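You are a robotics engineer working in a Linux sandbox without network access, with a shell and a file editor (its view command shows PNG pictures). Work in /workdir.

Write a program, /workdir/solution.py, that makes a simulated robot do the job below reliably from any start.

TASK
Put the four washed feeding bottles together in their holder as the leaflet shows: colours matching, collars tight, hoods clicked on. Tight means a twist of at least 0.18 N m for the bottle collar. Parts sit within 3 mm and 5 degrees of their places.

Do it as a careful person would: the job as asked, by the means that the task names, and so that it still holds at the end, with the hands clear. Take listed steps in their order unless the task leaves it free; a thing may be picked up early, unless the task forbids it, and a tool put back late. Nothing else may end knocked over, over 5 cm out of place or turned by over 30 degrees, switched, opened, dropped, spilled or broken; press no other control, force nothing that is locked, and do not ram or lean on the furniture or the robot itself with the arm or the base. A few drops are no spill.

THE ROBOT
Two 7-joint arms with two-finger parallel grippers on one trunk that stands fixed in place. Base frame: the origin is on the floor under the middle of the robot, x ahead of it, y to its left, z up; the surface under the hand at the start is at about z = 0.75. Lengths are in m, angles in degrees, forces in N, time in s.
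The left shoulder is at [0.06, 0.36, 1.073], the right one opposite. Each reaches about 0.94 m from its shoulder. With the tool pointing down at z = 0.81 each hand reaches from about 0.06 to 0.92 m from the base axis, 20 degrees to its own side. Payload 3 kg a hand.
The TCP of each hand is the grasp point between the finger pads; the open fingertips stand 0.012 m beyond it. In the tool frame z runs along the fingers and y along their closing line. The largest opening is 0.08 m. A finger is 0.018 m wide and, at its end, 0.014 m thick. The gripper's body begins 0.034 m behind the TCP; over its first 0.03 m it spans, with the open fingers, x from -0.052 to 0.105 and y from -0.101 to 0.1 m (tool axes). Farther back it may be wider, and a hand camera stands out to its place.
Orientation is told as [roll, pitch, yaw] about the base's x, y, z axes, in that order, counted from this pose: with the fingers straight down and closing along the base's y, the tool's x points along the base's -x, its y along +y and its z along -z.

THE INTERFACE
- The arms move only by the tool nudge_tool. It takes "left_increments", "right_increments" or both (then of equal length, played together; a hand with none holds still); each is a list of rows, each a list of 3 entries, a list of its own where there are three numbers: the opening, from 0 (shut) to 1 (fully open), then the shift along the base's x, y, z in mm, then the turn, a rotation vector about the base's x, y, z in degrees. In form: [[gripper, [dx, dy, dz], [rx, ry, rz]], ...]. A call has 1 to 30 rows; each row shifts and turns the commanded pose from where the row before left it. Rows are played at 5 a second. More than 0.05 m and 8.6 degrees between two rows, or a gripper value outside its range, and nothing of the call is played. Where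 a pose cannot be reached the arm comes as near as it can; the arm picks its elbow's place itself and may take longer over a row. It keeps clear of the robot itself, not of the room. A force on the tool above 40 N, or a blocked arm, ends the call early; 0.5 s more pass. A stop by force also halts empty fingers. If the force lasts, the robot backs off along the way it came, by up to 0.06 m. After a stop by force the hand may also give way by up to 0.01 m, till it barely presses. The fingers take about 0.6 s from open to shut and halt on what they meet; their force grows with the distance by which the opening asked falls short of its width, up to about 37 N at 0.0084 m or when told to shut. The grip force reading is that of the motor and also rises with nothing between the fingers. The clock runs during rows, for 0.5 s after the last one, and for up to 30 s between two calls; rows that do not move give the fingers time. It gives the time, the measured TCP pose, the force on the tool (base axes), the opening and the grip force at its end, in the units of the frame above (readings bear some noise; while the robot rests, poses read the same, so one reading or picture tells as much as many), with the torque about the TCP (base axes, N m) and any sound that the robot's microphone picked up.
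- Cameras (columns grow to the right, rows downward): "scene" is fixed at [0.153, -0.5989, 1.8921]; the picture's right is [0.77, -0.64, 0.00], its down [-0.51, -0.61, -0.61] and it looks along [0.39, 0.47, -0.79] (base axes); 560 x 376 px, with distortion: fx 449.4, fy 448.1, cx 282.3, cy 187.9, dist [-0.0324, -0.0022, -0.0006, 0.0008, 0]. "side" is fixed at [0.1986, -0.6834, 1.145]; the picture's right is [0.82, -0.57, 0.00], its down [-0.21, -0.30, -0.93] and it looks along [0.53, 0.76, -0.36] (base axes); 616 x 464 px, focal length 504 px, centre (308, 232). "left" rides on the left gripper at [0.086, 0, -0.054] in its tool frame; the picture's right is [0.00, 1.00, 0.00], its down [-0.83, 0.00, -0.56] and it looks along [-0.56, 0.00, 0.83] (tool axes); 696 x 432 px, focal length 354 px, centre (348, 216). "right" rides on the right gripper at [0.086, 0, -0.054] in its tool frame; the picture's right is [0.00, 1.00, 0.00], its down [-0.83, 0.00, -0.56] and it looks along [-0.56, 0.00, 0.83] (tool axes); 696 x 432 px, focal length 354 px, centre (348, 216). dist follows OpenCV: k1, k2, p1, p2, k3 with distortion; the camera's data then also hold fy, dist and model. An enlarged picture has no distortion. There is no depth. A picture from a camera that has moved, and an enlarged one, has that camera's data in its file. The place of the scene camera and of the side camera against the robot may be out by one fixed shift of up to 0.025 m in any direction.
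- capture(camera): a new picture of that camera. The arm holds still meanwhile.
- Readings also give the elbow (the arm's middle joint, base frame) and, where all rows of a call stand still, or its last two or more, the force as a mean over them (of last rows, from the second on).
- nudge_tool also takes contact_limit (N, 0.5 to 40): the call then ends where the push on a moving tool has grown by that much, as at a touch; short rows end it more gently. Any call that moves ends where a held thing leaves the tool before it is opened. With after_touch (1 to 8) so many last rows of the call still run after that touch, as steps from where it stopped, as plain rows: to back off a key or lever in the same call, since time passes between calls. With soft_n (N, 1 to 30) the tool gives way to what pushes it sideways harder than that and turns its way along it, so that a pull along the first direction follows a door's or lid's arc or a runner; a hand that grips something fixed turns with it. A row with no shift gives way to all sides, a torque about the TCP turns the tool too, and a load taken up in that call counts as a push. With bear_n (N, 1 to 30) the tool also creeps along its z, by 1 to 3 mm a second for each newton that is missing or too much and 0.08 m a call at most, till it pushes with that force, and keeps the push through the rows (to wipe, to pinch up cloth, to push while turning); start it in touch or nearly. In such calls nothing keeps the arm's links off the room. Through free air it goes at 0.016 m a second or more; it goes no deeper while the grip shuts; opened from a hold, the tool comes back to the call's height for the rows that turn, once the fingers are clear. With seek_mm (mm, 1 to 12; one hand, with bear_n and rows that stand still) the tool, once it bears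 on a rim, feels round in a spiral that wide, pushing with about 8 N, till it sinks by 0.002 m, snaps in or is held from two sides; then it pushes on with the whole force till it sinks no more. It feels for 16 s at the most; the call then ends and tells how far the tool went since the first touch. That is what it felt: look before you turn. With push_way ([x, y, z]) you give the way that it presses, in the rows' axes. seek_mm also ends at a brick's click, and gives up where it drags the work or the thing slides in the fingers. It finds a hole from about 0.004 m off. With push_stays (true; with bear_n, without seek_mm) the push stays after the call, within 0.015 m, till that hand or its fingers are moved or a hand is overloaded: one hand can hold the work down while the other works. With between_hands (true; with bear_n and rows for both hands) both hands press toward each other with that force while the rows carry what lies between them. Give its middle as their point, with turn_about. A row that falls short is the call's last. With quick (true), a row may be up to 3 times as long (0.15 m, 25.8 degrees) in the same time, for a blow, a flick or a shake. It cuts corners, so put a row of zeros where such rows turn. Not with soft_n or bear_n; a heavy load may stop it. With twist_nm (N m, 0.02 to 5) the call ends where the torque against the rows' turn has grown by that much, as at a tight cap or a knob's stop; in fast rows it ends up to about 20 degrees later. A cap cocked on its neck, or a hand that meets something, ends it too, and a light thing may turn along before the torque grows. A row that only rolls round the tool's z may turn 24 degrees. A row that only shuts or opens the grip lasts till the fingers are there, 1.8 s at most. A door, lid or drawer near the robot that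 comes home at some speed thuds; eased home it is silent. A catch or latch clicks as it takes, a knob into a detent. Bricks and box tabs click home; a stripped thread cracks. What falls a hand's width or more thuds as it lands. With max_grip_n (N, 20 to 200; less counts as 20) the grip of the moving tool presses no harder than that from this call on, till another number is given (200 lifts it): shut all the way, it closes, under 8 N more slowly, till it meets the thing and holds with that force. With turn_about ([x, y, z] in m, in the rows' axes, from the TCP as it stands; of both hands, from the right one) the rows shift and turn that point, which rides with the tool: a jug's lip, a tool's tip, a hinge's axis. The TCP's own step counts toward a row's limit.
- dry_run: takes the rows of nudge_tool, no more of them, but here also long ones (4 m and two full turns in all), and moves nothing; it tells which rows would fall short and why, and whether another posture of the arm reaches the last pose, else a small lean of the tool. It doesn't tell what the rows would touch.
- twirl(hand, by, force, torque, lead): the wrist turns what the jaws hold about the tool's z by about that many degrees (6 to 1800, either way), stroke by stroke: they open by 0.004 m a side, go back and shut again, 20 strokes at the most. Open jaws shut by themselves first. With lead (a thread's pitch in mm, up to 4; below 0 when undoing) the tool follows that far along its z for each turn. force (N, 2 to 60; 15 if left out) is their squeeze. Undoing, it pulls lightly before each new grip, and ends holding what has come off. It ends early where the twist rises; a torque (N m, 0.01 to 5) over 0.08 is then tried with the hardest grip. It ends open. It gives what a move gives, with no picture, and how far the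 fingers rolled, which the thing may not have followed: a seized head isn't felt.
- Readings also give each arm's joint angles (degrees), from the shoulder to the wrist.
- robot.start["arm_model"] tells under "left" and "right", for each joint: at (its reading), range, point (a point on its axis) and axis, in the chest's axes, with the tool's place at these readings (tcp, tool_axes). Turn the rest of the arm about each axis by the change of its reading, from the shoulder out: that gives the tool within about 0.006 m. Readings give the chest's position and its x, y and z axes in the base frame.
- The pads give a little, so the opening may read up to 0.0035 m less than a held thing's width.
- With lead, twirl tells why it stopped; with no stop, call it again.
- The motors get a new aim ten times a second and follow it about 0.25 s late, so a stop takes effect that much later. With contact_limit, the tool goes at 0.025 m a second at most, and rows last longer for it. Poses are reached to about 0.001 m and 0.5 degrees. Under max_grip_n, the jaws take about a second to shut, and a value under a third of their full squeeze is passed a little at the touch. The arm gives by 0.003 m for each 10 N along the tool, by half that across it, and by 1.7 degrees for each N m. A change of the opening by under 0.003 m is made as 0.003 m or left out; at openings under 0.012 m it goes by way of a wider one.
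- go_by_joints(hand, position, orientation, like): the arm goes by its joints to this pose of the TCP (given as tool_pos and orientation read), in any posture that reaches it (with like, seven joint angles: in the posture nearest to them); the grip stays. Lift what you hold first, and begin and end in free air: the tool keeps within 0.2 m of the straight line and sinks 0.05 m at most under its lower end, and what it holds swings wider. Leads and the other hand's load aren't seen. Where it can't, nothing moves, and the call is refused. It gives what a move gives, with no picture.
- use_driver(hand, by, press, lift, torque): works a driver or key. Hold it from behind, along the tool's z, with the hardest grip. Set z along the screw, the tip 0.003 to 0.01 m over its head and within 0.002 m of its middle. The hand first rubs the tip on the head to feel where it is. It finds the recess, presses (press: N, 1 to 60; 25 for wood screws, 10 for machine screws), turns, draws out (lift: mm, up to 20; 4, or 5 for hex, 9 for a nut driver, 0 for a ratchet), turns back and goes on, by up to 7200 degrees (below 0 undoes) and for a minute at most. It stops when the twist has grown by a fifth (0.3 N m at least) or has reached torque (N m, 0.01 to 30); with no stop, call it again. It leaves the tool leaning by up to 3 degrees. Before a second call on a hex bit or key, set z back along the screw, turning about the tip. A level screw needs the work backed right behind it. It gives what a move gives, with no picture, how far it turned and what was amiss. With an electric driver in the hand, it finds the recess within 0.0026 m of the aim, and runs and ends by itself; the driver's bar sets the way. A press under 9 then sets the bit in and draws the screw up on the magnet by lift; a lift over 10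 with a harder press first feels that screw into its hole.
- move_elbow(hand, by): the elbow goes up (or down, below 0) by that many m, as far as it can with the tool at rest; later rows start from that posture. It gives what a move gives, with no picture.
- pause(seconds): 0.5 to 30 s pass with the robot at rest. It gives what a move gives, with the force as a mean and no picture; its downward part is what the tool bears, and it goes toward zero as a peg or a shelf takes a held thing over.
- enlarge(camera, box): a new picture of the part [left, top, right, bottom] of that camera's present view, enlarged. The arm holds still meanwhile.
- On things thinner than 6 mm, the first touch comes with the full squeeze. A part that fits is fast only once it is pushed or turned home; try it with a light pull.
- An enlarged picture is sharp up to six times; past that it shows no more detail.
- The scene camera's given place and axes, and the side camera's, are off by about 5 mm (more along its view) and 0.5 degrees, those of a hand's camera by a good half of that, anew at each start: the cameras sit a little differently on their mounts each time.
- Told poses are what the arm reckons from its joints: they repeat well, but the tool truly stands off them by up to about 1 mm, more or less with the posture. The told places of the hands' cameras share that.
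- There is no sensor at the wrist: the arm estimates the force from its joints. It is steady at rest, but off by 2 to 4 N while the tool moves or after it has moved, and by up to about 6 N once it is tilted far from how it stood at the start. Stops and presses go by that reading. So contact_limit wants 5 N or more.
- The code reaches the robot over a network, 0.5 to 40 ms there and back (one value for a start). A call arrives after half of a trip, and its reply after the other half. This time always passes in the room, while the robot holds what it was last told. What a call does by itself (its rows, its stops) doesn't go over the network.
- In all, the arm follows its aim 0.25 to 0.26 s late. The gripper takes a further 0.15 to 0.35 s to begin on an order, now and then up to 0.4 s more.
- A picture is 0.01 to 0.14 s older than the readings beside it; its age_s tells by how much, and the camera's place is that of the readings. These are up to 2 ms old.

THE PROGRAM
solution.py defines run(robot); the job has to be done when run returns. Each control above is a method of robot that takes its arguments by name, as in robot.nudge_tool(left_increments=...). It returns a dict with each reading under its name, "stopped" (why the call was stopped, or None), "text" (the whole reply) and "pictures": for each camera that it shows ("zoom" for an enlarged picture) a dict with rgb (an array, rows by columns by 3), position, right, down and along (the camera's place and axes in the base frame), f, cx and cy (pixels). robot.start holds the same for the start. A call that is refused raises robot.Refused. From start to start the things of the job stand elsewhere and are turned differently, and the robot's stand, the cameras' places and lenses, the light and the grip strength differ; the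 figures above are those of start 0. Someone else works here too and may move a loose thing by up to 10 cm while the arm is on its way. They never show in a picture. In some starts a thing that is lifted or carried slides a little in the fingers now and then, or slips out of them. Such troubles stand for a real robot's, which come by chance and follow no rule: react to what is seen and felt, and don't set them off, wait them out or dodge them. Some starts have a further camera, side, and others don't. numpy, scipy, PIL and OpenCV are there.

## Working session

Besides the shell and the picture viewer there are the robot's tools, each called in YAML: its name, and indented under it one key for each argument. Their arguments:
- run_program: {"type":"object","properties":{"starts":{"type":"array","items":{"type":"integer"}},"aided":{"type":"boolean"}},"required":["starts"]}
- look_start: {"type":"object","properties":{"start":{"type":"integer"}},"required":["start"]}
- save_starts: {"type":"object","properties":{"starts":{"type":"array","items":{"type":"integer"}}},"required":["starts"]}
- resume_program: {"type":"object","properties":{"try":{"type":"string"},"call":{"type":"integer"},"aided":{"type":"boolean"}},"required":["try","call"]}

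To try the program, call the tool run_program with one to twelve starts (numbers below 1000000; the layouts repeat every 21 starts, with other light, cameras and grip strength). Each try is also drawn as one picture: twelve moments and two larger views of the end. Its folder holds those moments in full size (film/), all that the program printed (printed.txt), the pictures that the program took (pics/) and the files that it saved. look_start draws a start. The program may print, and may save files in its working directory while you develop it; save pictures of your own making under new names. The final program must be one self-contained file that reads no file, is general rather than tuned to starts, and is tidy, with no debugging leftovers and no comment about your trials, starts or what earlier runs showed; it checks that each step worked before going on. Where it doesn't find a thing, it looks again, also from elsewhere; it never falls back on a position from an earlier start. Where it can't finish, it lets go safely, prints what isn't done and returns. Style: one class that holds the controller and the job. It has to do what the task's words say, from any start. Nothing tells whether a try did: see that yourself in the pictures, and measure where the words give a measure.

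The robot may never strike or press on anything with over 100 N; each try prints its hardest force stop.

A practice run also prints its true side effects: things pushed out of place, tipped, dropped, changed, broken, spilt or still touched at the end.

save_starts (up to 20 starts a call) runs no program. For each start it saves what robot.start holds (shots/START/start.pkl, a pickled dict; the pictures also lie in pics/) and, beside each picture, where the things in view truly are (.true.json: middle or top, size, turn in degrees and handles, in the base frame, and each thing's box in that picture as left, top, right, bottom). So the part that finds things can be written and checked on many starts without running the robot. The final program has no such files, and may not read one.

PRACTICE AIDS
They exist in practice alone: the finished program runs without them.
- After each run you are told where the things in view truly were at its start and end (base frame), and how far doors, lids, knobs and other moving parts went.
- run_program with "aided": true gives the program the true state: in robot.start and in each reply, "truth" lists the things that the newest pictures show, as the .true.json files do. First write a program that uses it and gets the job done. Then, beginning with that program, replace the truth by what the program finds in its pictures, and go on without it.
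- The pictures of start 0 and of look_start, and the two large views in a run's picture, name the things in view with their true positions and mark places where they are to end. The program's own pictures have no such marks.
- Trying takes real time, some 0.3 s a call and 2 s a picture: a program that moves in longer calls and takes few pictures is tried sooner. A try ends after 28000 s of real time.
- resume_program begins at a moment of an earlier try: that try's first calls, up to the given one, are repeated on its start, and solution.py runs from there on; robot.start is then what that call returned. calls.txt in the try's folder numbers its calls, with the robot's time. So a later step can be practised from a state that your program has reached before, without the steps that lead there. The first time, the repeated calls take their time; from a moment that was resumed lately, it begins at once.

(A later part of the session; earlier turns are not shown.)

```bash
cd /workdir && sed -n 1,330p src/b_vision.py
```

```text
TABLE, MAT, PLATE = .750, .758, .760        # heights of the table top, the mats and the holder's plate
BLOCK_TOP, BLOCK_PITCH = .826, .08          # height and spacing of the drying blocks
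RING_PITCH = .0782                          # spacing of the holder's rings
LEAFLET = .416, .31, np.radians(60)         # its width, length and lean
COLOURS = ('pink', 'blue', 'yellow', 'green')
TINTS = {'tube': 'white', 'teat': 'amber'}  # the parts that fit any bottle
CAMERA = np.array([.086, 0, -.054])         # the hand camera's place and line of sight in the tool frame
SIGHT = np.array([-.563, 0, .826])

# Every part is round: its section as (radius, height) in mm, and the tilts at which it may be found.
SECTIONS = {
    'ring': [(26, 0), (29.2, 0), (29.3, 24), (26, 24)],
    'bottle': [(0, 0), (23, 0), (24.9, 2.5), (24.9, 87.2), (23.9, 89.4), (18.5, 96), (18.5, 112), (14.8, 112), (14.8, 96),
               (22.9, 86), (22.9, 2), (0, 2)],
    'tube': [(0, 0), (4, 0), (4, 60), (12, 60), (14.5, 66), (17.5, 66), (17.5, 69), (7.5, 69), (7.5, 80.6), (6, 82), (0, 82)],
    'teat': [(0, 0), (18, 0), (18, 2.9), (12.5, 2.9), (12.5, 16.2), (11.6, 18), (5.8, 24.2), (5.3, 26), (5.7, 33),
             (4.7, 35.2), (2.3, 36.8), (0, 37.5)],
    'collar': [(0, 0), (24.6, 0), (24.6, 13), (21.6, 13), (21.6, 18.7), (20.6, 20), (13, 20), (13, 1), (0, 1)],
    'hood': [(22.5, 0), (24.3, 0), (24.3, 27), (16.3, 44.8), (13.2, 46.7), (0, 46.7), (0, 45), (15, 44), (22.5, 27)],
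}
TILTS = {'bottle': [0, 20, 45, 65, 90, 180], 'tube': [0, 78], 'teat': [0, 22, 112], 'collar': [0, 15, 90, 180],
         'hood': [0, 15, 90, 115, 180]}
LYING = {'bottle': 90, 'tube': 78, 'teat': 112, 'collar': 90, 'hood': 90}
FLOORS = {('ring', 0): [PLATE], ('tube', 0): [TABLE, MAT, MAT + 8 * MM], ('tube', 78): [TABLE, MAT]}

# Edges of a finger pad that the hand camera sees: both ends in mm from the pad's middle, and the way outward.
PAD_EDGES = [((9, 2, 9.1), (9, 8, 9.1), (0, 0, 1)), ((9, 9.25, -4), (9, 9.25, 7), (0, 1, 0)),
             ((-8.8, 3, -5.7), (-8.8, 7.5, -5.7), (-1, 0, 0)), ((-7, 8.4, -5.7), (6, 8.4, -5.7), (0, 1, 0))]

# For each colour: its range of hue, its least saturation, and the mix of L, a, b and chroma that is higher
# on such a part than around it.
PALETTE = {'pink': (310, 376, .15, (0, 1, -.3, 0)), 'blue': (200, 275, .13, (0, 0, -1, 0)),
           'green': (68, 160, .17, (0, -1, 0, 0)), 'yellow': (35, 62, .4, (0, -.3, 1, 0)),
           'amber': (27, 46, .38, (0, .5, 1, 0)), 'white': (0, 0, .25, (.45, 0, 0, -.3))}


def make_shape(section):
    corners = np.array(section, float) * MM
    sides = np.roll(corners, -1, 0) - corners
    solid = np.zeros((int(corners[:, 1].max() * 1e4) + 21, int(corners[:, 0].max() * 1e4) + 11), np.uint8)
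    cv2.fillPoly(solid, [np.round(corners * 1e4 + [0, 10]).astype(np.int32)], 1)
    body = np.zeros((600, 300), np.uint8)
    cv2.fillPoly(body, [np.round(corners / MM + [0, 200]).astype(np.int32)], 1)
    body = np.maximum.accumulate(body[:, ::-1], 1)[:, ::-1]
    gap = cv2.distanceTransform(1 - body, cv2.DIST_L2, 5) - cv2.distanceTransform(body.copy(), cv2.DIST_L2, 5)
    return Record(corners=corners, sides=sides, normals=unit(np.c_[sides[:, 1], -sides[:, 0]]), gap=gap * MM,
                  solid=cv2.erode(solid, np.ones((5, 5), np.uint8)) > 0, radius=corners[:, 0].max(),
                  height=corners[:, 1].max(), probes={})


SHAPES = {kind: make_shape(section) for kind, section in SECTIONS.items()}


def make_part(kind, colour, base, axis=UP):
    return Record(kind=kind, colour=colour, p=np.array(base, float), a=unit(axis), squash=np.eye(3), quality=0.)


def make_box(centre, axes, half):
    points = centre + lattice(-np.array(half), half, 7) @ axes
    return Record(kind='box', p=np.array(centre), axes=axes, half=np.array(half), points=points)


def lattice(low, high, count=2):
    """Evenly spaced points that fill a box; by default its corners."""
    return np.array(np.meshgrid(*np.linspace(low, high, count).T)).reshape(3, -1).T


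def middle(part):
    return part.p + part.a * SHAPES[part.kind].height / 2


def depth_below(kind, a):
    """How far a part with this axis reaches down from its base point."""
    r, z = SHAPES[kind].corners.T
    return np.max(r * np.hypot(a[..., :1], a[..., 1:2]) - z * a[..., 2:], axis=-1)


def gap_to(part, points):
    """Distance of points from the surface of a part or box, below zero inside it."""
    d = points - part.p
    if part.kind == 'box':
        beyond = np.abs(d @ part.axes.T) - part.half
        return np.linalg.norm(np.maximum(beyond, 0), axis=-1) + np.minimum(beyond.max(-1), 0)
    z = d @ part.a
    r = np.sqrt(np.maximum(np.einsum('...i,...i', d, d) - z * z, 0))
    return SHAPES[part.kind].gap[np.clip(z / MM + 200.5, 0, 599).astype(int), np.minimum(r / MM + .5, 299).astype(int)]


def pierces(shape, points, ways, steps):
    """Whether rays in a part's own frame pass through its material."""
    Q = points[:, None] + ways[:, None] * steps[..., None]
    r = np.minimum(np.hypot(Q[..., 0], Q[..., 1]) * 1e4, shape.solid.shape[1] - 1).astype(int)
    return shape.solid[np.clip(Q[..., 2] * 1e4 + 10, 0, shape.solid.shape[0] - 1).astype(int), r].any(1)


def contour(shape, out, up, spacing):
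    """The edges of a shape seen from (out, 0, up): points, tangents, normals, and which lie on its silhouette."""
    rows = []
    for (r, z), side, before, after in zip(shape.corners, shape.sides, np.roll(shape.normals, 1, 0), shape.normals):
        count = int(2 * np.pi * r / spacing)
        angle = (np.arange(count) + .5) * 2 * np.pi / max(count, 1)
        lit0, lit1 = (n[0] * (out * np.cos(angle) - r) + n[1] * (up - z) > 0 for n in (before, after))
        rim = (lit0 != lit1) & (before[0] * after[1] > before[1] * after[0])
        keep = rim | (lit0 & lit1 & (before @ after < .8))
        rows.append(np.broadcast_arrays(r, z, angle[keep], *unit(before + after), 0, rim[keep]))
        grazing = (after[0] * r - after[1] * (up - z)) / (after[0] * out + 1e-12)
        if after[0] > .05 and abs(grazing) < 1:
            count = round(np.linalg.norm(side) / spacing)
            s = (np.arange(count) + .5) / max(count, 1)
            rows += [np.broadcast_arrays(r + s * side[0], z + s * side[1], sign * np.arccos(grazing), *after, 1, 1)
                     for sign in (1, -1)]
    r, z, angle, nr, nz, straight, rim = np.hstack(rows)
    c, s = np.cos(angle), np.sin(angle)
    P, N = np.c_[r * c, r * s, z], np.c_[nr * c, nr * s, nz]
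    T = np.where(straight[:, None] > 0, np.c_[-nz * c, -nz * s, nr], np.c_[-s, c, 0 * c])
    ways = unit([out, 0, up] - P)
    steps = np.r_[np.arange(.8, 6, .7), np.arange(6, 30, 1.5), np.arange(30, 1e3 * shape.height + 25, 3)] * MM
    seen = ~pierces(shape, P, ways, steps)
    P, T, N, ways = P[seen], T[seen], N[seen], ways[seen]
    outward = unit(np.cross(T, ways))
    return P, outward * np.sign(np.sum(outward * N, 1))[:, None], T, (rim[seen] > 0) & ~pierces(shape, P, -ways, steps)


def facing(a, to_eye):
    """Axes of a part with z along a and x toward the eye, as rows."""
    x = unit(to_eye - np.sum(to_eye * a, -1, keepdims=True) * a + 1e-9)
    return np.stack([x, np.cross(a, x), a], -2)


def outline(part, eye, spacing):
    """The part's edges as seen from the eye, in the base frame."""
    axes = facing(part.a, eye - part.p)
    out, _, up = axes @ (eye - part.p)
    P, N, T, silhouette = contour(SHAPES[part.kind], out, up, spacing)
    return part.p + P @ axes @ part.squash, N @ axes, T @ axes, silhouette


def hidden(points, eye, parts):
    """Which points lie behind one of the parts or boxes."""
    behind, ways, far = np.zeros(len(points), bool), unit(eye - points), np.linalg.norm(eye - points, axis=1)
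    for part in parts:
        if part.kind == 'box':
            ends = [(k * part.half - (points - part.p) @ part.axes.T) / (ways @ part.axes.T + 1e-9) for k in (-1, 1)]
            behind |= np.maximum(np.min(ends, 0).max(1), MM) < np.minimum(np.max(ends, 0).min(1), far)
            continue
        shape, to_part = SHAPES[part.kind], middle(part) - points
        along, size = np.sum(to_part * ways, 1), np.hypot(shape.radius, shape.height / 2)
        near = (np.linalg.norm(to_part - along[:, None] * ways, axis=1) < size) & (along > -size) & (along < far + size)
        if near.any():
            axes = np.vstack([across(part.a), part.a]).T
            steps = np.clip(along[near, None] + np.arange(-size, size, 1.5 * MM), 1.5 * MM, far[near, None])
            behind[near] |= pierces(shape, (points[near] - part.p) @ axes, ways[near] @ axes, steps)
    return behind


def make_view(picture, lens, tool, opening):
    """A picture of a hand camera, with the colour balance and mounting error in lens, taken at this tool pose."""
    rgb = picture['rgb']
    if picture.get('dist') is not None:
        K = np.array([[picture['f'], 0, picture['cx']], [0, picture.get('fy', picture['f']), picture['cy']], [0, 0, 1]])
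        rgb = cv2.undistort(rgb, K, np.array(picture['dist']), None, K + np.diag([0, K[0, 0] - K[1, 1], 0]))
    view = Record(rgb=rgb, lens=lens, tool=tool, opening=opening, f=picture['f'], told=np.array(picture['position']),
                  centre=np.array([picture['cx'], picture['cy']]) - .5,
                  told_axes=turn(rotvec(np.array([picture['right'], picture['down'], picture['along']]))))
    develop(view)
    return view


def develop(view):
    """Work out what follows from a view's picture and lens."""
    rgb = cv2.GaussianBlur(view.rgb.astype(np.float32) / 255 * view.lens.gain.astype(np.float32), (0, 0), .8).clip(0, 1)
    view.lab, view.hsv, view.tint = cv2.cvtColor(rgb, cv2.COLOR_RGB2Lab), cv2.cvtColor(rgb, cv2.COLOR_RGB2HSV), [None]
    aim(view)
    view.clear = np.zeros(rgb.shape[:2], np.uint8)
    view.clear[3:-3, 3:-3] = 1
    for sign in (1, -1):
        pad = lattice([-11, -.5, -11], [11, 15.5, 14])
        for finger in (pad, np.vstack([lattice([-11, 8, -9], [11, 16, -8]), lattice([-12, 8, -34], [12, 29, -27])])):
            points = (finger * MM + [0, view.opening / 2, 0]) * [1, sign, 1]
            blot(view.clear, view, view.tool[0] + points @ view.tool[1].T)


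def aim(view):
    view.eye = view.told + view.lens.shift @ view.told_axes
    view.axes = turn(-view.lens.twist) @ view.told_axes


def project(view, points):
    Q = (points - view.eye) @ view.axes.T
    return Q[..., :2] / np.maximum(Q[..., 2:], .01) * view.f + view.centre


def blot(mask, view, points):
    ahead = points[(points - view.eye) @ view.axes[2] > .02]
    if len(ahead):
        cv2.fillConvexPoly(mask, cv2.convexHull(np.round(project(view, ahead)).astype(np.int32)), 0)


def sample(image, pixels, smooth=cv2.INTER_NEAREST):
    """The image's values at these pixels, zero outside it."""
    flat = pixels.reshape(-1, 2).astype(np.float32)
    padded = np.vstack([flat, np.zeros((-len(flat) % 1024 + 1024, 2), np.float32)]).reshape(-1, 1024, 2)
    values = cv2.remap(image, padded, None, smooth).reshape(-1, *image.shape[2:])
    return values[:len(flat)].reshape(pixels.shape[:-1] + image.shape[2:])


def colour_map(view, colour):
    """For each pixel: the colour's strength, and whether its hue and saturation fit."""
    if view.tint[0] != colour:
        low, high, least, mix = PALETTE[colour]
        hue, saturation, _ = cv2.split(view.hsv)
        strength = np.dstack([view.lab, np.hypot(view.lab[..., 1], view.lab[..., 2])]) @ np.float32(mix)
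        fits = ((hue - low) % 360 < high - low) & (saturation > least) if high else saturation < least
        view.tint = colour, np.dstack([strength, fits.astype(np.float32)])
    return view.tint[1]


def unexplained(view, parts):
    """Mask of the pixels that show neither the fingers nor one of the parts or boxes."""
    mask = view.clear.copy()
    angle = np.linspace(0, 2 * np.pi, 16, endpoint=False)
    for part in parts:
        if part.kind == 'box':
            blot(mask, view, part.points)
            continue
        circle = np.c_[np.cos(angle), np.sin(angle)] @ across(part.a)
        rims = [part.p + z * part.a + r * circle for r, z in SHAPES[part.kind].corners]
        for first, second in zip(rims, rims[1:]):
            blot(mask, view, np.vstack([first, second]))
    return mask


def probes(shape, elevation, distance):
    """Pairs of points just inside and outside a shape's silhouette, counted from its middle."""
    if (elevation, distance) not in shape.probes:
        angle, far = np.radians(elevation * 8 + 4), .1 * 1.5 ** distance
        P, N, _, silhouette = contour(shape, far * np.sin(angle), far * np.cos(angle) + shape.height / 2, 2 * MM)
        pick = np.flatnonzero(silhouette)
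        pick = pick[np.linspace(0, len(pick) - 1, 48).astype(int)]
        P = P[pick] - UP * shape.height / 2
        shape.probes[elevation, distance] = np.float32(np.vstack([P - 2 * MM * N[pick], P + 2 * MM * N[pick]]))
    return shape.probes[elevation, distance]


def match(kind, colour, views, masks, middles, axes):
    """For rows of poses: how well a silhouette of that colour shows there, from 0 to 1."""
    total, seen = np.zeros(len(middles)), np.full(len(middles), .25)
    for view, mask in zip(views, masks):
        image = np.dstack([colour_map(view, colour), mask.astype(np.float32)])
        to_eye = view.eye - middles
        far = np.linalg.norm(to_eye, axis=1)
        pixels = project(view, middles)
        inside = np.all(np.abs(pixels - view.centre) < view.centre + 10, 1)
        elevation = np.minimum(np.degrees(np.arccos(np.clip(np.sum(to_eye * axes, 1) / far, -1, 1))) // 8, 21)
        group = np.where(inside, elevation * 10 + np.round(np.log(far / .1) / np.log(1.5)).clip(0, 5), -1).astype(int)
        for key in np.unique(group[inside]):
            rows = group == key
            Q = probes(SHAPES[kind], *divmod(key, 10)) @ np.float32(facing(axes[rows], to_eye[rows]) @ view.axes.T)
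            Q -= np.float32(to_eye[rows] @ view.axes.T)[:, None]
            inner, outer = np.split(sample(image, Q[..., :2] / Q[..., 2:] * view.f + np.float32(view.centre)), 2, 1)
            visible = inner[..., 2] * outer[..., 2]
            total[rows] += np.mean(visible * inner[..., 1] * np.clip((inner[..., 0] - outer[..., 0]) / 10, 0, 1), 1)
            seen[rows] += np.mean(visible, 1)
    return total / seen


def grid(centre, reach, step):
    x, y = (np.arange(-r, r + step / 2, step) for r in np.broadcast_to(reach, 2))
    return np.stack(np.meshgrid(x + centre[0], y + centre[1], indexing='ij'), -1)


def at_height(xy, z):
    return np.concatenate([xy, np.full(xy.shape[:-1] + (1,), z)], -1)


def mosaic(views, masks, images, points):
    """The mean over the views of what their images show at these points, and how many views see each."""
    total = count = 0
    for view, mask, image in zip(views, masks, images):
        values = sample(np.dstack([image * mask, mask]).astype(np.float32), project(view, points))
        total, count = total + values[..., 0], count + values[..., 1]
    return total / np.maximum(count, 1), count


def standing_out(view, colour):
    """Where a patch of the colour, no bigger than a part, stands out from what lies around it."""
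    strength, fits = cv2.split(colour_map(view, colour))
    size = int(view.f * (.045 if colour in ('white', 'amber') else .075) / max(view.eye[2] - MAT, .1))
    return fits * (cv2.morphologyEx(strength, cv2.MORPH_TOPHAT, np.ones((size, size), np.uint8)) > 7)


def climb(kind, colour, views, masks, centre, axis):
    """The part that matches best near a pose, with its score."""
    random, half = np.random.default_rng(0), SHAPES[kind].height / 2
    for size in (4, 3, 2, 1.5, 1):
        steps = random.normal(size=(120, 6)) * size * (random.random((120, 6)) < .6)
        steps[0] = 0
        steps[:, 2] *= len(views) > 1
        middles = centre + steps[:, :3] * MM
        axes = unit(axis + steps[:, 3:] * (kind != 'ring') * MM / max(half, .02))
        scores = match(kind, colour, views, masks, middles, axes)
        centre, axis = middles[scores.argmax()], axes[scores.argmax()]
    part = make_part(kind, colour, centre - axis * half, axis)
    part.score = scores.max()
    return part


def search(kind, colour, views, masks, centre, reach, tilts=(0,), count=1, known=()):
    """For each tilt, the likeliest parts of this kind and colour that rest on the table within reach of the centre."""
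    shape, xy, found = SHAPES[kind], grid(centre, reach, 3 * MM), []
    patches = [standing_out(view, colour) for view in views]
    for tilt in tilts:
        turns = max(1, round(np.sin(np.radians(tilt)) * (12 + shape.height * 300)))
        ways = unit(heading(np.arange(turns) * 2 * np.pi / turns) * np.sin(np.radians(tilt)) + UP * np.cos(np.radians(tilt)))
        for floor in FLOORS.get((kind, tilt), [TABLE + 4 * MM]):
            points = at_height(xy, floor + depth_below(kind, ways[0]) + ways[0, 2] * shape.height / 2)
            thick = UP * 27 * MM * (kind == 'tube' and not tilt)
            share, seen = mosaic(views, masks, patches, points + thick)
            width = 3 if kind == 'tube' and tilt else 17 if kind in ('ring', 'collar') else int(shape.radius / 3e-3)
            share = cv2.blur(share * (seen > 0), (width, width))
            for other in known:
                share[gap_to(other, points) < .3 * shape.radius * (kind != 'tube')] = 0
            cells = points[share > max(.08, np.sort(share, None)[-min(share.size, 1200 if tilt else 4000)])]
            middles, axes = np.repeat(cells, turns, 0), np.tile(ways, (len(cells), 1))
            scores = match(kind, colour, views, masks, middles, axes)
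            for _ in range(count):
                if scores.max(initial=0) > .2:
                    best = scores.argmax()
                    found.append(climb(kind, colour, views, masks, middles[best], axes[best]))
                    scores[np.linalg.norm(middles - middles[best], axis=1) < .025] = 0
```

```bash
cd /workdir && sed -n 330,620p src/b_vision.py
```

```text
                    scores[np.linalg.norm(middles - middles[best], axis=1) < .025] = 0
    return found


def search_perched(kind, colour, views, masks, tops):
    """For each of these base points, the likeliest part of this kind and colour that rests there, straight or askew."""
    random, half, found = np.random.default_rng(0), SHAPES[kind].height / 2, []
    for top in tops:
        size = random.random((1500, 1)) * (np.arange(1500) > 0)[:, None]
        axes = unit(UP + size * random.normal(size=(1500, 3)) * [.4, .4, 0])
        middles = top + half * axes + size * random.normal([0, 0, .008], .007, (1500, 3))
        best = match(kind, colour, views, masks, middles, axes).argmax()
        found.append(climb(kind, colour, views, masks, middles[best], axes[best]))
    return found


def overlap(part, other):
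    """Whether two parts would take up the same room."""
    axis = part.p + np.outer(np.linspace(.25, .75, 5), part.a * SHAPES[part.kind].height)
    return np.sum(gap_to(other, axis) < (0 if part.kind == 'tube' else .3 * SHAPES[part.kind].radius)) > 1


def edge_offsets(view, colour, pixels, normals, silhouette, spread):
    """How far along the normals the picture's nearest edges lie (pixels), and how sure each is."""
    s = np.arange(-int(3 * spread + 3), int(3 * spread + 3) + 1.)
    line = pixels[:, None] + normals[:, None] * s[:, None]
    aside = 1.5 * normals[:, None, ::-1] * [-1, 1]
    profile = sum(sample(view.lab, line + k * aside, cv2.INTER_LINEAR) for k in (-1, 0, 1)) / 3
    slope = np.linalg.norm(profile[:, 2:] - profile[:, :-2], axis=2) / 2
    before, peak, after = slope[:, :-2], slope[:, 1:-1], slope[:, 2:]
    place = s[2:-2] + np.clip(.5 * (before - after) / np.minimum(before - 2 * peak + after, -1e-6), -1, 1)
    sure = ((peak >= before) & (peak > after)) * peak ** 2 / (peak ** 2 + 2.)
    if colour:
        strength = sample(colour_map(view, colour), line, cv2.INTER_LINEAR)[..., 0]
        sure *= np.where(silhouette[:, None] & (strength[:, 4:] > strength[:, :-4] + 2), .3, 1)
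    best = np.argmax(sure * peak ** .3 * np.exp(-.5 * (place / spread) ** 2), 1)[:, None]
    return np.take_along_axis(place, best, 1)[:, 0], np.take_along_axis(sure, best, 1)[:, 0]


def best_shift(view, colour, pixels, normals, reach, inset):
    """The shift of a silhouette in the picture, within reach (pixels), at which it best meets its colour."""
    shifts = grid((0, 0), reach, max(1., inset / 2)).reshape(-1, 1, 2)
    inner, outer = (sample(colour_map(view, colour), pixels + shifts + k * inset * normals) for k in (-1, 1))
    scores = np.mean(inner[..., 1] * np.clip((inner[..., 0] - outer[..., 0]) / 12, 0, 1), 1)
    scores *= 1 - .1 * np.sum(shifts[:, 0] ** 2, 1) / reach ** 2
    near = np.linalg.norm(shifts[:, 0] - shifts[scores.argmax(), 0], axis=1) < 2 * inset
    weights = near * np.maximum(scores - .9 * scores.max(), 0) + 1e-9
    return weights @ shifts[:, 0] / weights.sum(), scores.max()


def measure(view, colour, points, outward, tangents, silhouette, spread, reach=0.):
    """Edge equations of model points in a view: the way that each would move its edge, the offset (m) and a weight."""
    pixels = project(view, points)
    scale = view.f / ((points - view.eye) @ view.axes[2])
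    normals = unit(project(view, points + tangents * 1e-4) - pixels)[:, ::-1] * [1, -1]
    normals *= np.sign(np.sum((project(view, points + outward * 1e-4) - pixels) * normals, 1))[:, None]
    ways = normals @ view.axes[:2] - np.outer(np.sum(normals * (pixels - view.centre), 1) / view.f, view.axes[2])
    if reach:
        edge = slice(None, None, 1 + silhouette.sum() // 80)
        shift, score = best_shift(view, colour, pixels[silhouette][edge], normals[silhouette][edge],
                                  reach * scale.mean(), 1.6 * MM * scale.mean())
        return ways, normals @ shift / scale, np.full(len(points), score ** 3)
    width = max(spread * scale.mean(), .8)
    offsets, sure = edge_offsets(view, colour, pixels, normals, silhouette, width)
    return ways, offsets / scale, sure / (1 + (offsets / width) ** 2) ** 2


def pad_edges(view):
    """Edges of the black finger pads, which mark the tool frame in the picture."""
    rows = [[(point * MM + [0, view.opening / 2, 0]) * mirror, np.multiply(outward, mirror), unit(np.subtract(b, a)) * mirror]
            for a, b, outward in PAD_EDGES for point in np.linspace(a, b, 12) for mirror in ([1, 1, 1], [1, -1, 1])]
    points, outward, tangents = np.swapaxes(rows, 0, 1) @ view.tool[1].T
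    return view.tool[0] + points, outward, tangents, np.zeros(len(points), bool)


def visible_edges(part, view, others):
    """The part's edges that neither the fingers nor other things hide, or None if too few show."""
    far, size = np.linalg.norm(view.eye - middle(part)), SHAPES[part.kind].radius + SHAPES[part.kind].height
    if np.any(np.abs(project(view, middle(part)) - view.centre) > view.centre + view.f * size / far):
        return None
    edges = outline(part, view.eye, max(MM, far / 150))
    keep = sample(view.clear, project(view, edges[0])) > 0
    keep &= ~hidden(edges[0], view.eye, [other for other in others if other is not part])
    return [column[keep] for column in edges] if edges[3][keep].sum() >= 10 else None


def shift_parts(parts, shift, twist, pivot):
    for part in parts:
        part.p, part.a = pivot + shift + turn(twist) @ (part.p - pivot), turn(twist) @ part.a


def fit(groups, views, around=(), reach=0., doubt=(30, 30, 30, 40, 40, 40), frame=None, lenses=()):
    """Move each rigid group of parts till its edges meet those in the views; correct the given lenses as well.

    reach is how far off the groups may be at first. doubt tells the errors to expect in their place (mm) and
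    turn (degrees), in the base axes about their middles, or else in the frame, which is a place and its axes.
    """
    count, parts = len(groups), sum(groups, [])
    pivots = [frame[0] if frame else np.mean([middle(part) for part in group], 0) for group in groups]
    firm = np.kron(np.eye(2), frame[1] if frame else np.eye(3)) / np.r_[np.multiply(doubt[:3], MM), np.radians(doubt[3:])]
    stiffness = block_diag(*[firm @ firm.T] * count, *[np.diag([.005 ** -2] * 3 + [.005 ** -2] * 3)] * len(lenses))
    moved = np.concatenate([np.zeros(6 * count)] + [np.r_[lens.shift, lens.twist] for lens in lenses])
    for stage in [[(reach, 2.5), (.6 * reach, 2.5)]] * bool(reach) + [[(0, 1.5), (0, 1)], [(0, .7), (0, .5), (0, .35), (0, .35)]]:
        sightings = [(view, i, part, visible_edges(part, view, [*parts, *around]))
                     for view in views for i in range(count) for part in groups[i]]
        sightings += [(view, None, None, pad_edges(view)) for view in views if lenses]
        sightings = [sighting for sighting in sightings if sighting[3]]
        for coarse, spread in stage:
            H, g, support = stiffness.copy(), -stiffness @ moved, {id(part): np.zeros(2) for part in parts}
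            for view, i, part, edges in sightings:
                ways, offsets, weights = measure(view, part and part.colour, *edges, spread * MM, coarse * bool(part))
                J = np.zeros((len(ways), len(moved) // 6, 6))
                if part:
                    J[:, i] = np.c_[ways, np.cross(edges[0] - pivots[i], ways)]
                    support[id(part)] += np.sum(weights * (.5 + .5 * edges[3])), np.sum(.5 + .5 * edges[3])
                for k in [k for k, lens in enumerate(lenses) if lens is view.lens]:
                    J[:, count + k] = -np.c_[ways @ view.axes.T, np.cross(edges[0] - view.eye, ways) @ view.axes.T]
                J, weights = J.reshape(len(ways), -1), weights / np.sum((edges[0] - view.eye) ** 2 * 1e-4, 1)
                H += J.T @ (J * weights[:, None])
                g += J.T @ (weights * offsets)
            step = np.linalg.solve(H, g).reshape(-1, 2, 3)
            moved += step.ravel()
            for view, i, part, edges in sightings:
                if part:
                    edges[0] = pivots[i] + step[i, 0] + (edges[0] - pivots[i]) @ turn(step[i, 1]).T
            for i in range(count):
                shift_parts(groups[i], *step[i], pivots[i])
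                pivots[i] = pivots[i] + step[i, 0]
            for lens, (shift, twist) in zip(lenses, moved.reshape(-1, 2, 3)[count:].copy()):
                lens.shift, lens.twist = shift, twist
            for view in views:
                aim(view)
    for part in parts:
        part.quality = support[id(part)][0] / (support[id(part)][1] + 5)


def refine(part, views, around, reach, doubt):
    """Fit one part, starting from several tilts as well as from its own pose."""
    half, others = SHAPES[part.kind].height / 2, [thing for thing in around if thing is not part]
    axes = [part.a, part.a, *unit(part.a + np.vstack([across(part.a), -across(part.a)]) * min(.33, .006 / half))]
    trials = [make_part(part.kind, part.colour, middle(part) - a * half, a) for a in axes + [UP] * int(part.a[2] > .8)]
    for trial in trials:
        fit([[trial]], views, others, reach * (trial is not trials[0]), doubt)
    best = max(trials, key=lambda trial: trial.quality + .05 * (trial.a[2] > .9995) + .02 * (trial is trials[0]))
    part.p, part.a, part.quality = best.p, best.a, best.quality


def fit_held(hold, view):
    """The part between the pads as the view shows it. It may have slid or swung there, but not across the pads."""
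    (p, R), trials = view.tool, []
    for reach, slide, swing in [(0, 0, 0)] + [(3, slide, swing) for slide in (0, 4, 9) for swing in (0, -.13, .13)]:
        flat = R @ turn([0, swing, 0]) * [1, 0, 1]
        part = make_part(hold.kind, hold.colour, p + flat @ (hold.p - slide * MM * UP @ R), flat @ hold.a)
        if hold.grip.ask:
            part.squash = np.eye(3) - max(1 - view.opening / hold.grip.width, 0) * np.outer(R[:, 1], R[:, 1])
        fit([[part]], [view], (), reach * MM, (3, .4, 3, 1, 6, 1), (p, R))
        trials.append((part.quality - np.linalg.norm(middle(part) - p - R @ middle(hold)) / .1, part))
    return max(trials, key=lambda trial: trial[0])[1]


def showing(part, views, around):
    """How well the part's silhouette shows in the views at its supposed place."""
    masks = [unexplained(view, [thing for thing in around if thing is not part and
                                np.linalg.norm(view.eye - thing.p) < np.linalg.norm(view.eye - part.p)]) for view in views]
    return match(part.kind, part.colour, views, masks, middle(part)[None], part.a[None])[0]


def row_of_rings(found):
    """The feet of the four rings, from the parts found for each colour; None unless three of them agree."""
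    best, most, anchors = None, 2, [(k, part.p[:2]) for k, parts in enumerate(found) for part in parts]
    for (i, first), (j, second) in permutations(anchors, 2):
        row = first + np.outer(np.arange(4) - i, unit((second - first) * (j - i))) * RING_PITCH
        count = sum(max(0, 1 - (np.linalg.norm(place - row[k]) / .02) ** 2) for k, place in anchors)
        if count > most:
            best, most = at_height(row, PLATE), count
    return best


def balance(views):
    """Colour gains that make the whitest things in these views neutral."""
    pixels = np.vstack([view.rgb[::4, ::4].reshape(-1, 3) for view in views]).astype(float)
    pixels = pixels[pixels.max(1) < 250]
    white = np.median(pixels[pixels.min(1) >= np.percentile(pixels.min(1), 97)], 0)
    return white.mean() / white


def pad_shift(views):
    """Roughly how far the camera of these views sits from its told place, by where the black pads show."""
    view, light = views[0], np.log(np.mean([view.lab[..., 0] for view in views], 0) + 5)
    (points, outward, _, _), best = pad_edges(view), np.zeros(3)
    for step in (1.2 * MM, .3 * MM):
        shifts = best + step * np.stack(np.meshgrid(*map(np.arange, (-7, -7, -14), (8, 8, 15))), -1).reshape(-1, 1, 3)
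        inner, outer = (sample(light, project(view, points + k * (step + .3 * MM) * outward - shifts @ view.axes))
                        for k in (-1, 1))
        best = shifts[np.mean(np.clip(outer - inner, 0, .8) - .1 * inner, 1).argmax(), 0]
    return view.lens.shift + best


def leaflet_corners(x, y, yaw):
    """Corners of the leaflet's face, for rows of places of its lower edge."""
    width, length, lean = LEAFLET
    foot, back, left = at_height(np.stack([x, y], -1), TABLE), heading(yaw), heading(yaw + np.pi / 2) * width / 2
    rise = length * (back * np.cos(lean) + UP * np.sin(lean))
    return np.stack([foot + left, foot - left, foot - left + rise, foot + left + rise], -2)


def find_leaflet(views, holder):
    """The leaflet on its stand behind the holder, as a box."""
    best, span = np.r_[holder[:2] + [.23, 0], 0], np.array([.11, .16, .4])
    for _ in range(3):
        places = lattice(best - span, best + span, 15)
        corners, scores = leaflet_corners(*places.T), 0
        sides = np.roll(corners, -1, 1) - corners
        edges = (corners + np.linspace(.04, .8, 10)[:, None, None, None] * sides)[:, :, [0, 1, 3]]
        inward = unit(np.roll(sides, -1, 1))[:, [0, 1, 3]] * (3 * MM + span[0] / 14)
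        for view in views:
            image = np.dstack([colour_map(view, 'white'), view.clear.astype(np.float32)])
            inner, outer = (sample(image, project(view, edges + k * inward)) for k in (1, -1))
            paper = inner[..., 1] * np.clip((inner[..., 0] - outer[..., 0]) / 12, 0, 1)
            scores += np.sum(inner[..., 2] * outer[..., 2] * (paper - .3), (0, 2))
        best, span = places[scores.argmax()], span / 3
    corners = leaflet_corners(*best)
    axes = unit([corners[1] - corners[0], corners[3] - corners[0]])
    axes = np.vstack([axes, np.cross(*axes)])
    return make_box(corners.mean(0) - .06 * axes[2], axes, (LEAFLET[0] / 2, LEAFLET[1] / 2, .06))


def find_holes(views, masks, centre, reach):
    """Places that may be drying blocks, told by the dark hole in the grey top of each."""
    holes = []
    for view in views:
        size = 1 + 2 * int(view.f * 7 * MM / (view.eye[2] - BLOCK_TOP))
        top = cv2.morphologyEx(view.lab[..., 0], cv2.MORPH_CLOSE, np.ones((size, size), np.uint8))
        holes.append((view.lab[..., 0] < .55 * top) & (top > 15))
    xy = grid(centre, reach, MM * 1.5)
    share, seen = mosaic(views, masks, holes, at_height(xy, BLOCK_TOP))
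    score, found = (cv2.blur(share, (4, 4)) - cv2.blur(share, (13, 13))) * (seen > 1.5), []
    while score.max() > .4:
        found.append(xy.reshape(-1, 2)[score.argmax()])
        score[np.linalg.norm(xy - found[-1], axis=2) < .02] = 0
    return found


def row_of_blocks(places):
    """The drying blocks as boxes: the row of four that meets most of these places, or all such rows."""
    rows, places = [], at_height(np.reshape(places, (-1, 2)), (MAT + BLOCK_TOP) / 2)
    for first, second in permutations(places, 2):
        way, steps = unit(second - first), np.linalg.norm(second - first) / BLOCK_PITCH
        if steps > .5 and abs(steps - round(steps)) < .06:
            for lead in range(4 - round(steps)):
                row = first + np.outer(np.arange(4) - lead, way) * BLOCK_PITCH
                rows.append((np.sum(np.linalg.norm(row[:, None] - places, axis=2).min(1) < 6 * MM), row, way))
    blocks, most = [], max([row[0] for row in rows], default=0)
    for count, row, way in rows:
        for place in row:
            if count == most and all(gap_to(block, place) > 0 for block in blocks):
                blocks.append(make_box(place, np.array([way, np.cross(UP, way), UP]), (.012, .012, BLOCK_TOP - place[2])))
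    return blocks


def map_floor(views, masks, centre):
    """A map of the table that tells bare wood from mats and whatever else is not."""
    wood = [(np.abs(view.hsv[..., 0] - 35) < 13) & (view.hsv[..., 1] > .17) for view in views]
    xy = grid(centre, (.4, .75), 2 * MM)
    share, seen = mosaic(views, [cv2.erode(mask, np.ones((7, 7))) for mask in masks], wood, at_height(xy, TABLE + 4 * MM))
    nearest = ndimage.distance_transform_edt(seen < .5, return_distances=False, return_indices=True)
    bare = ndimage.binary_opening(share[tuple(nearest)] > .5, iterations=2)
    patches = ndimage.label(ndimage.binary_opening(~bare, iterations=4))[0]
    covered = ndimage.binary_dilation((patches > 0) & (np.bincount(patches.ravel())[patches] > 2500))
    return Record(xy=xy, bare=bare & (seen > .5), height=np.where(covered, MAT, TABLE))


def floor_under(floor, points):
    cells = np.clip((points[..., :2] - floor.xy[0, 0]) / (2 * MM) + .5, 0, np.array(floor.height.shape) - 1).astype(int)
    return floor.height[cells[..., 0], cells[..., 1]]


def holder_base(rings):
    """The plate under the rings, as a box."""
    row = unit((rings[0].p - rings[-1].p) * [1, 1, 0])
    centre = at_height(np.mean([ring.p[:2] for ring in rings], 0), TABLE + 5 * MM)
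    return make_box(centre, np.array([np.cross(row, UP), row, UP]), (.04, .153, .005))
```

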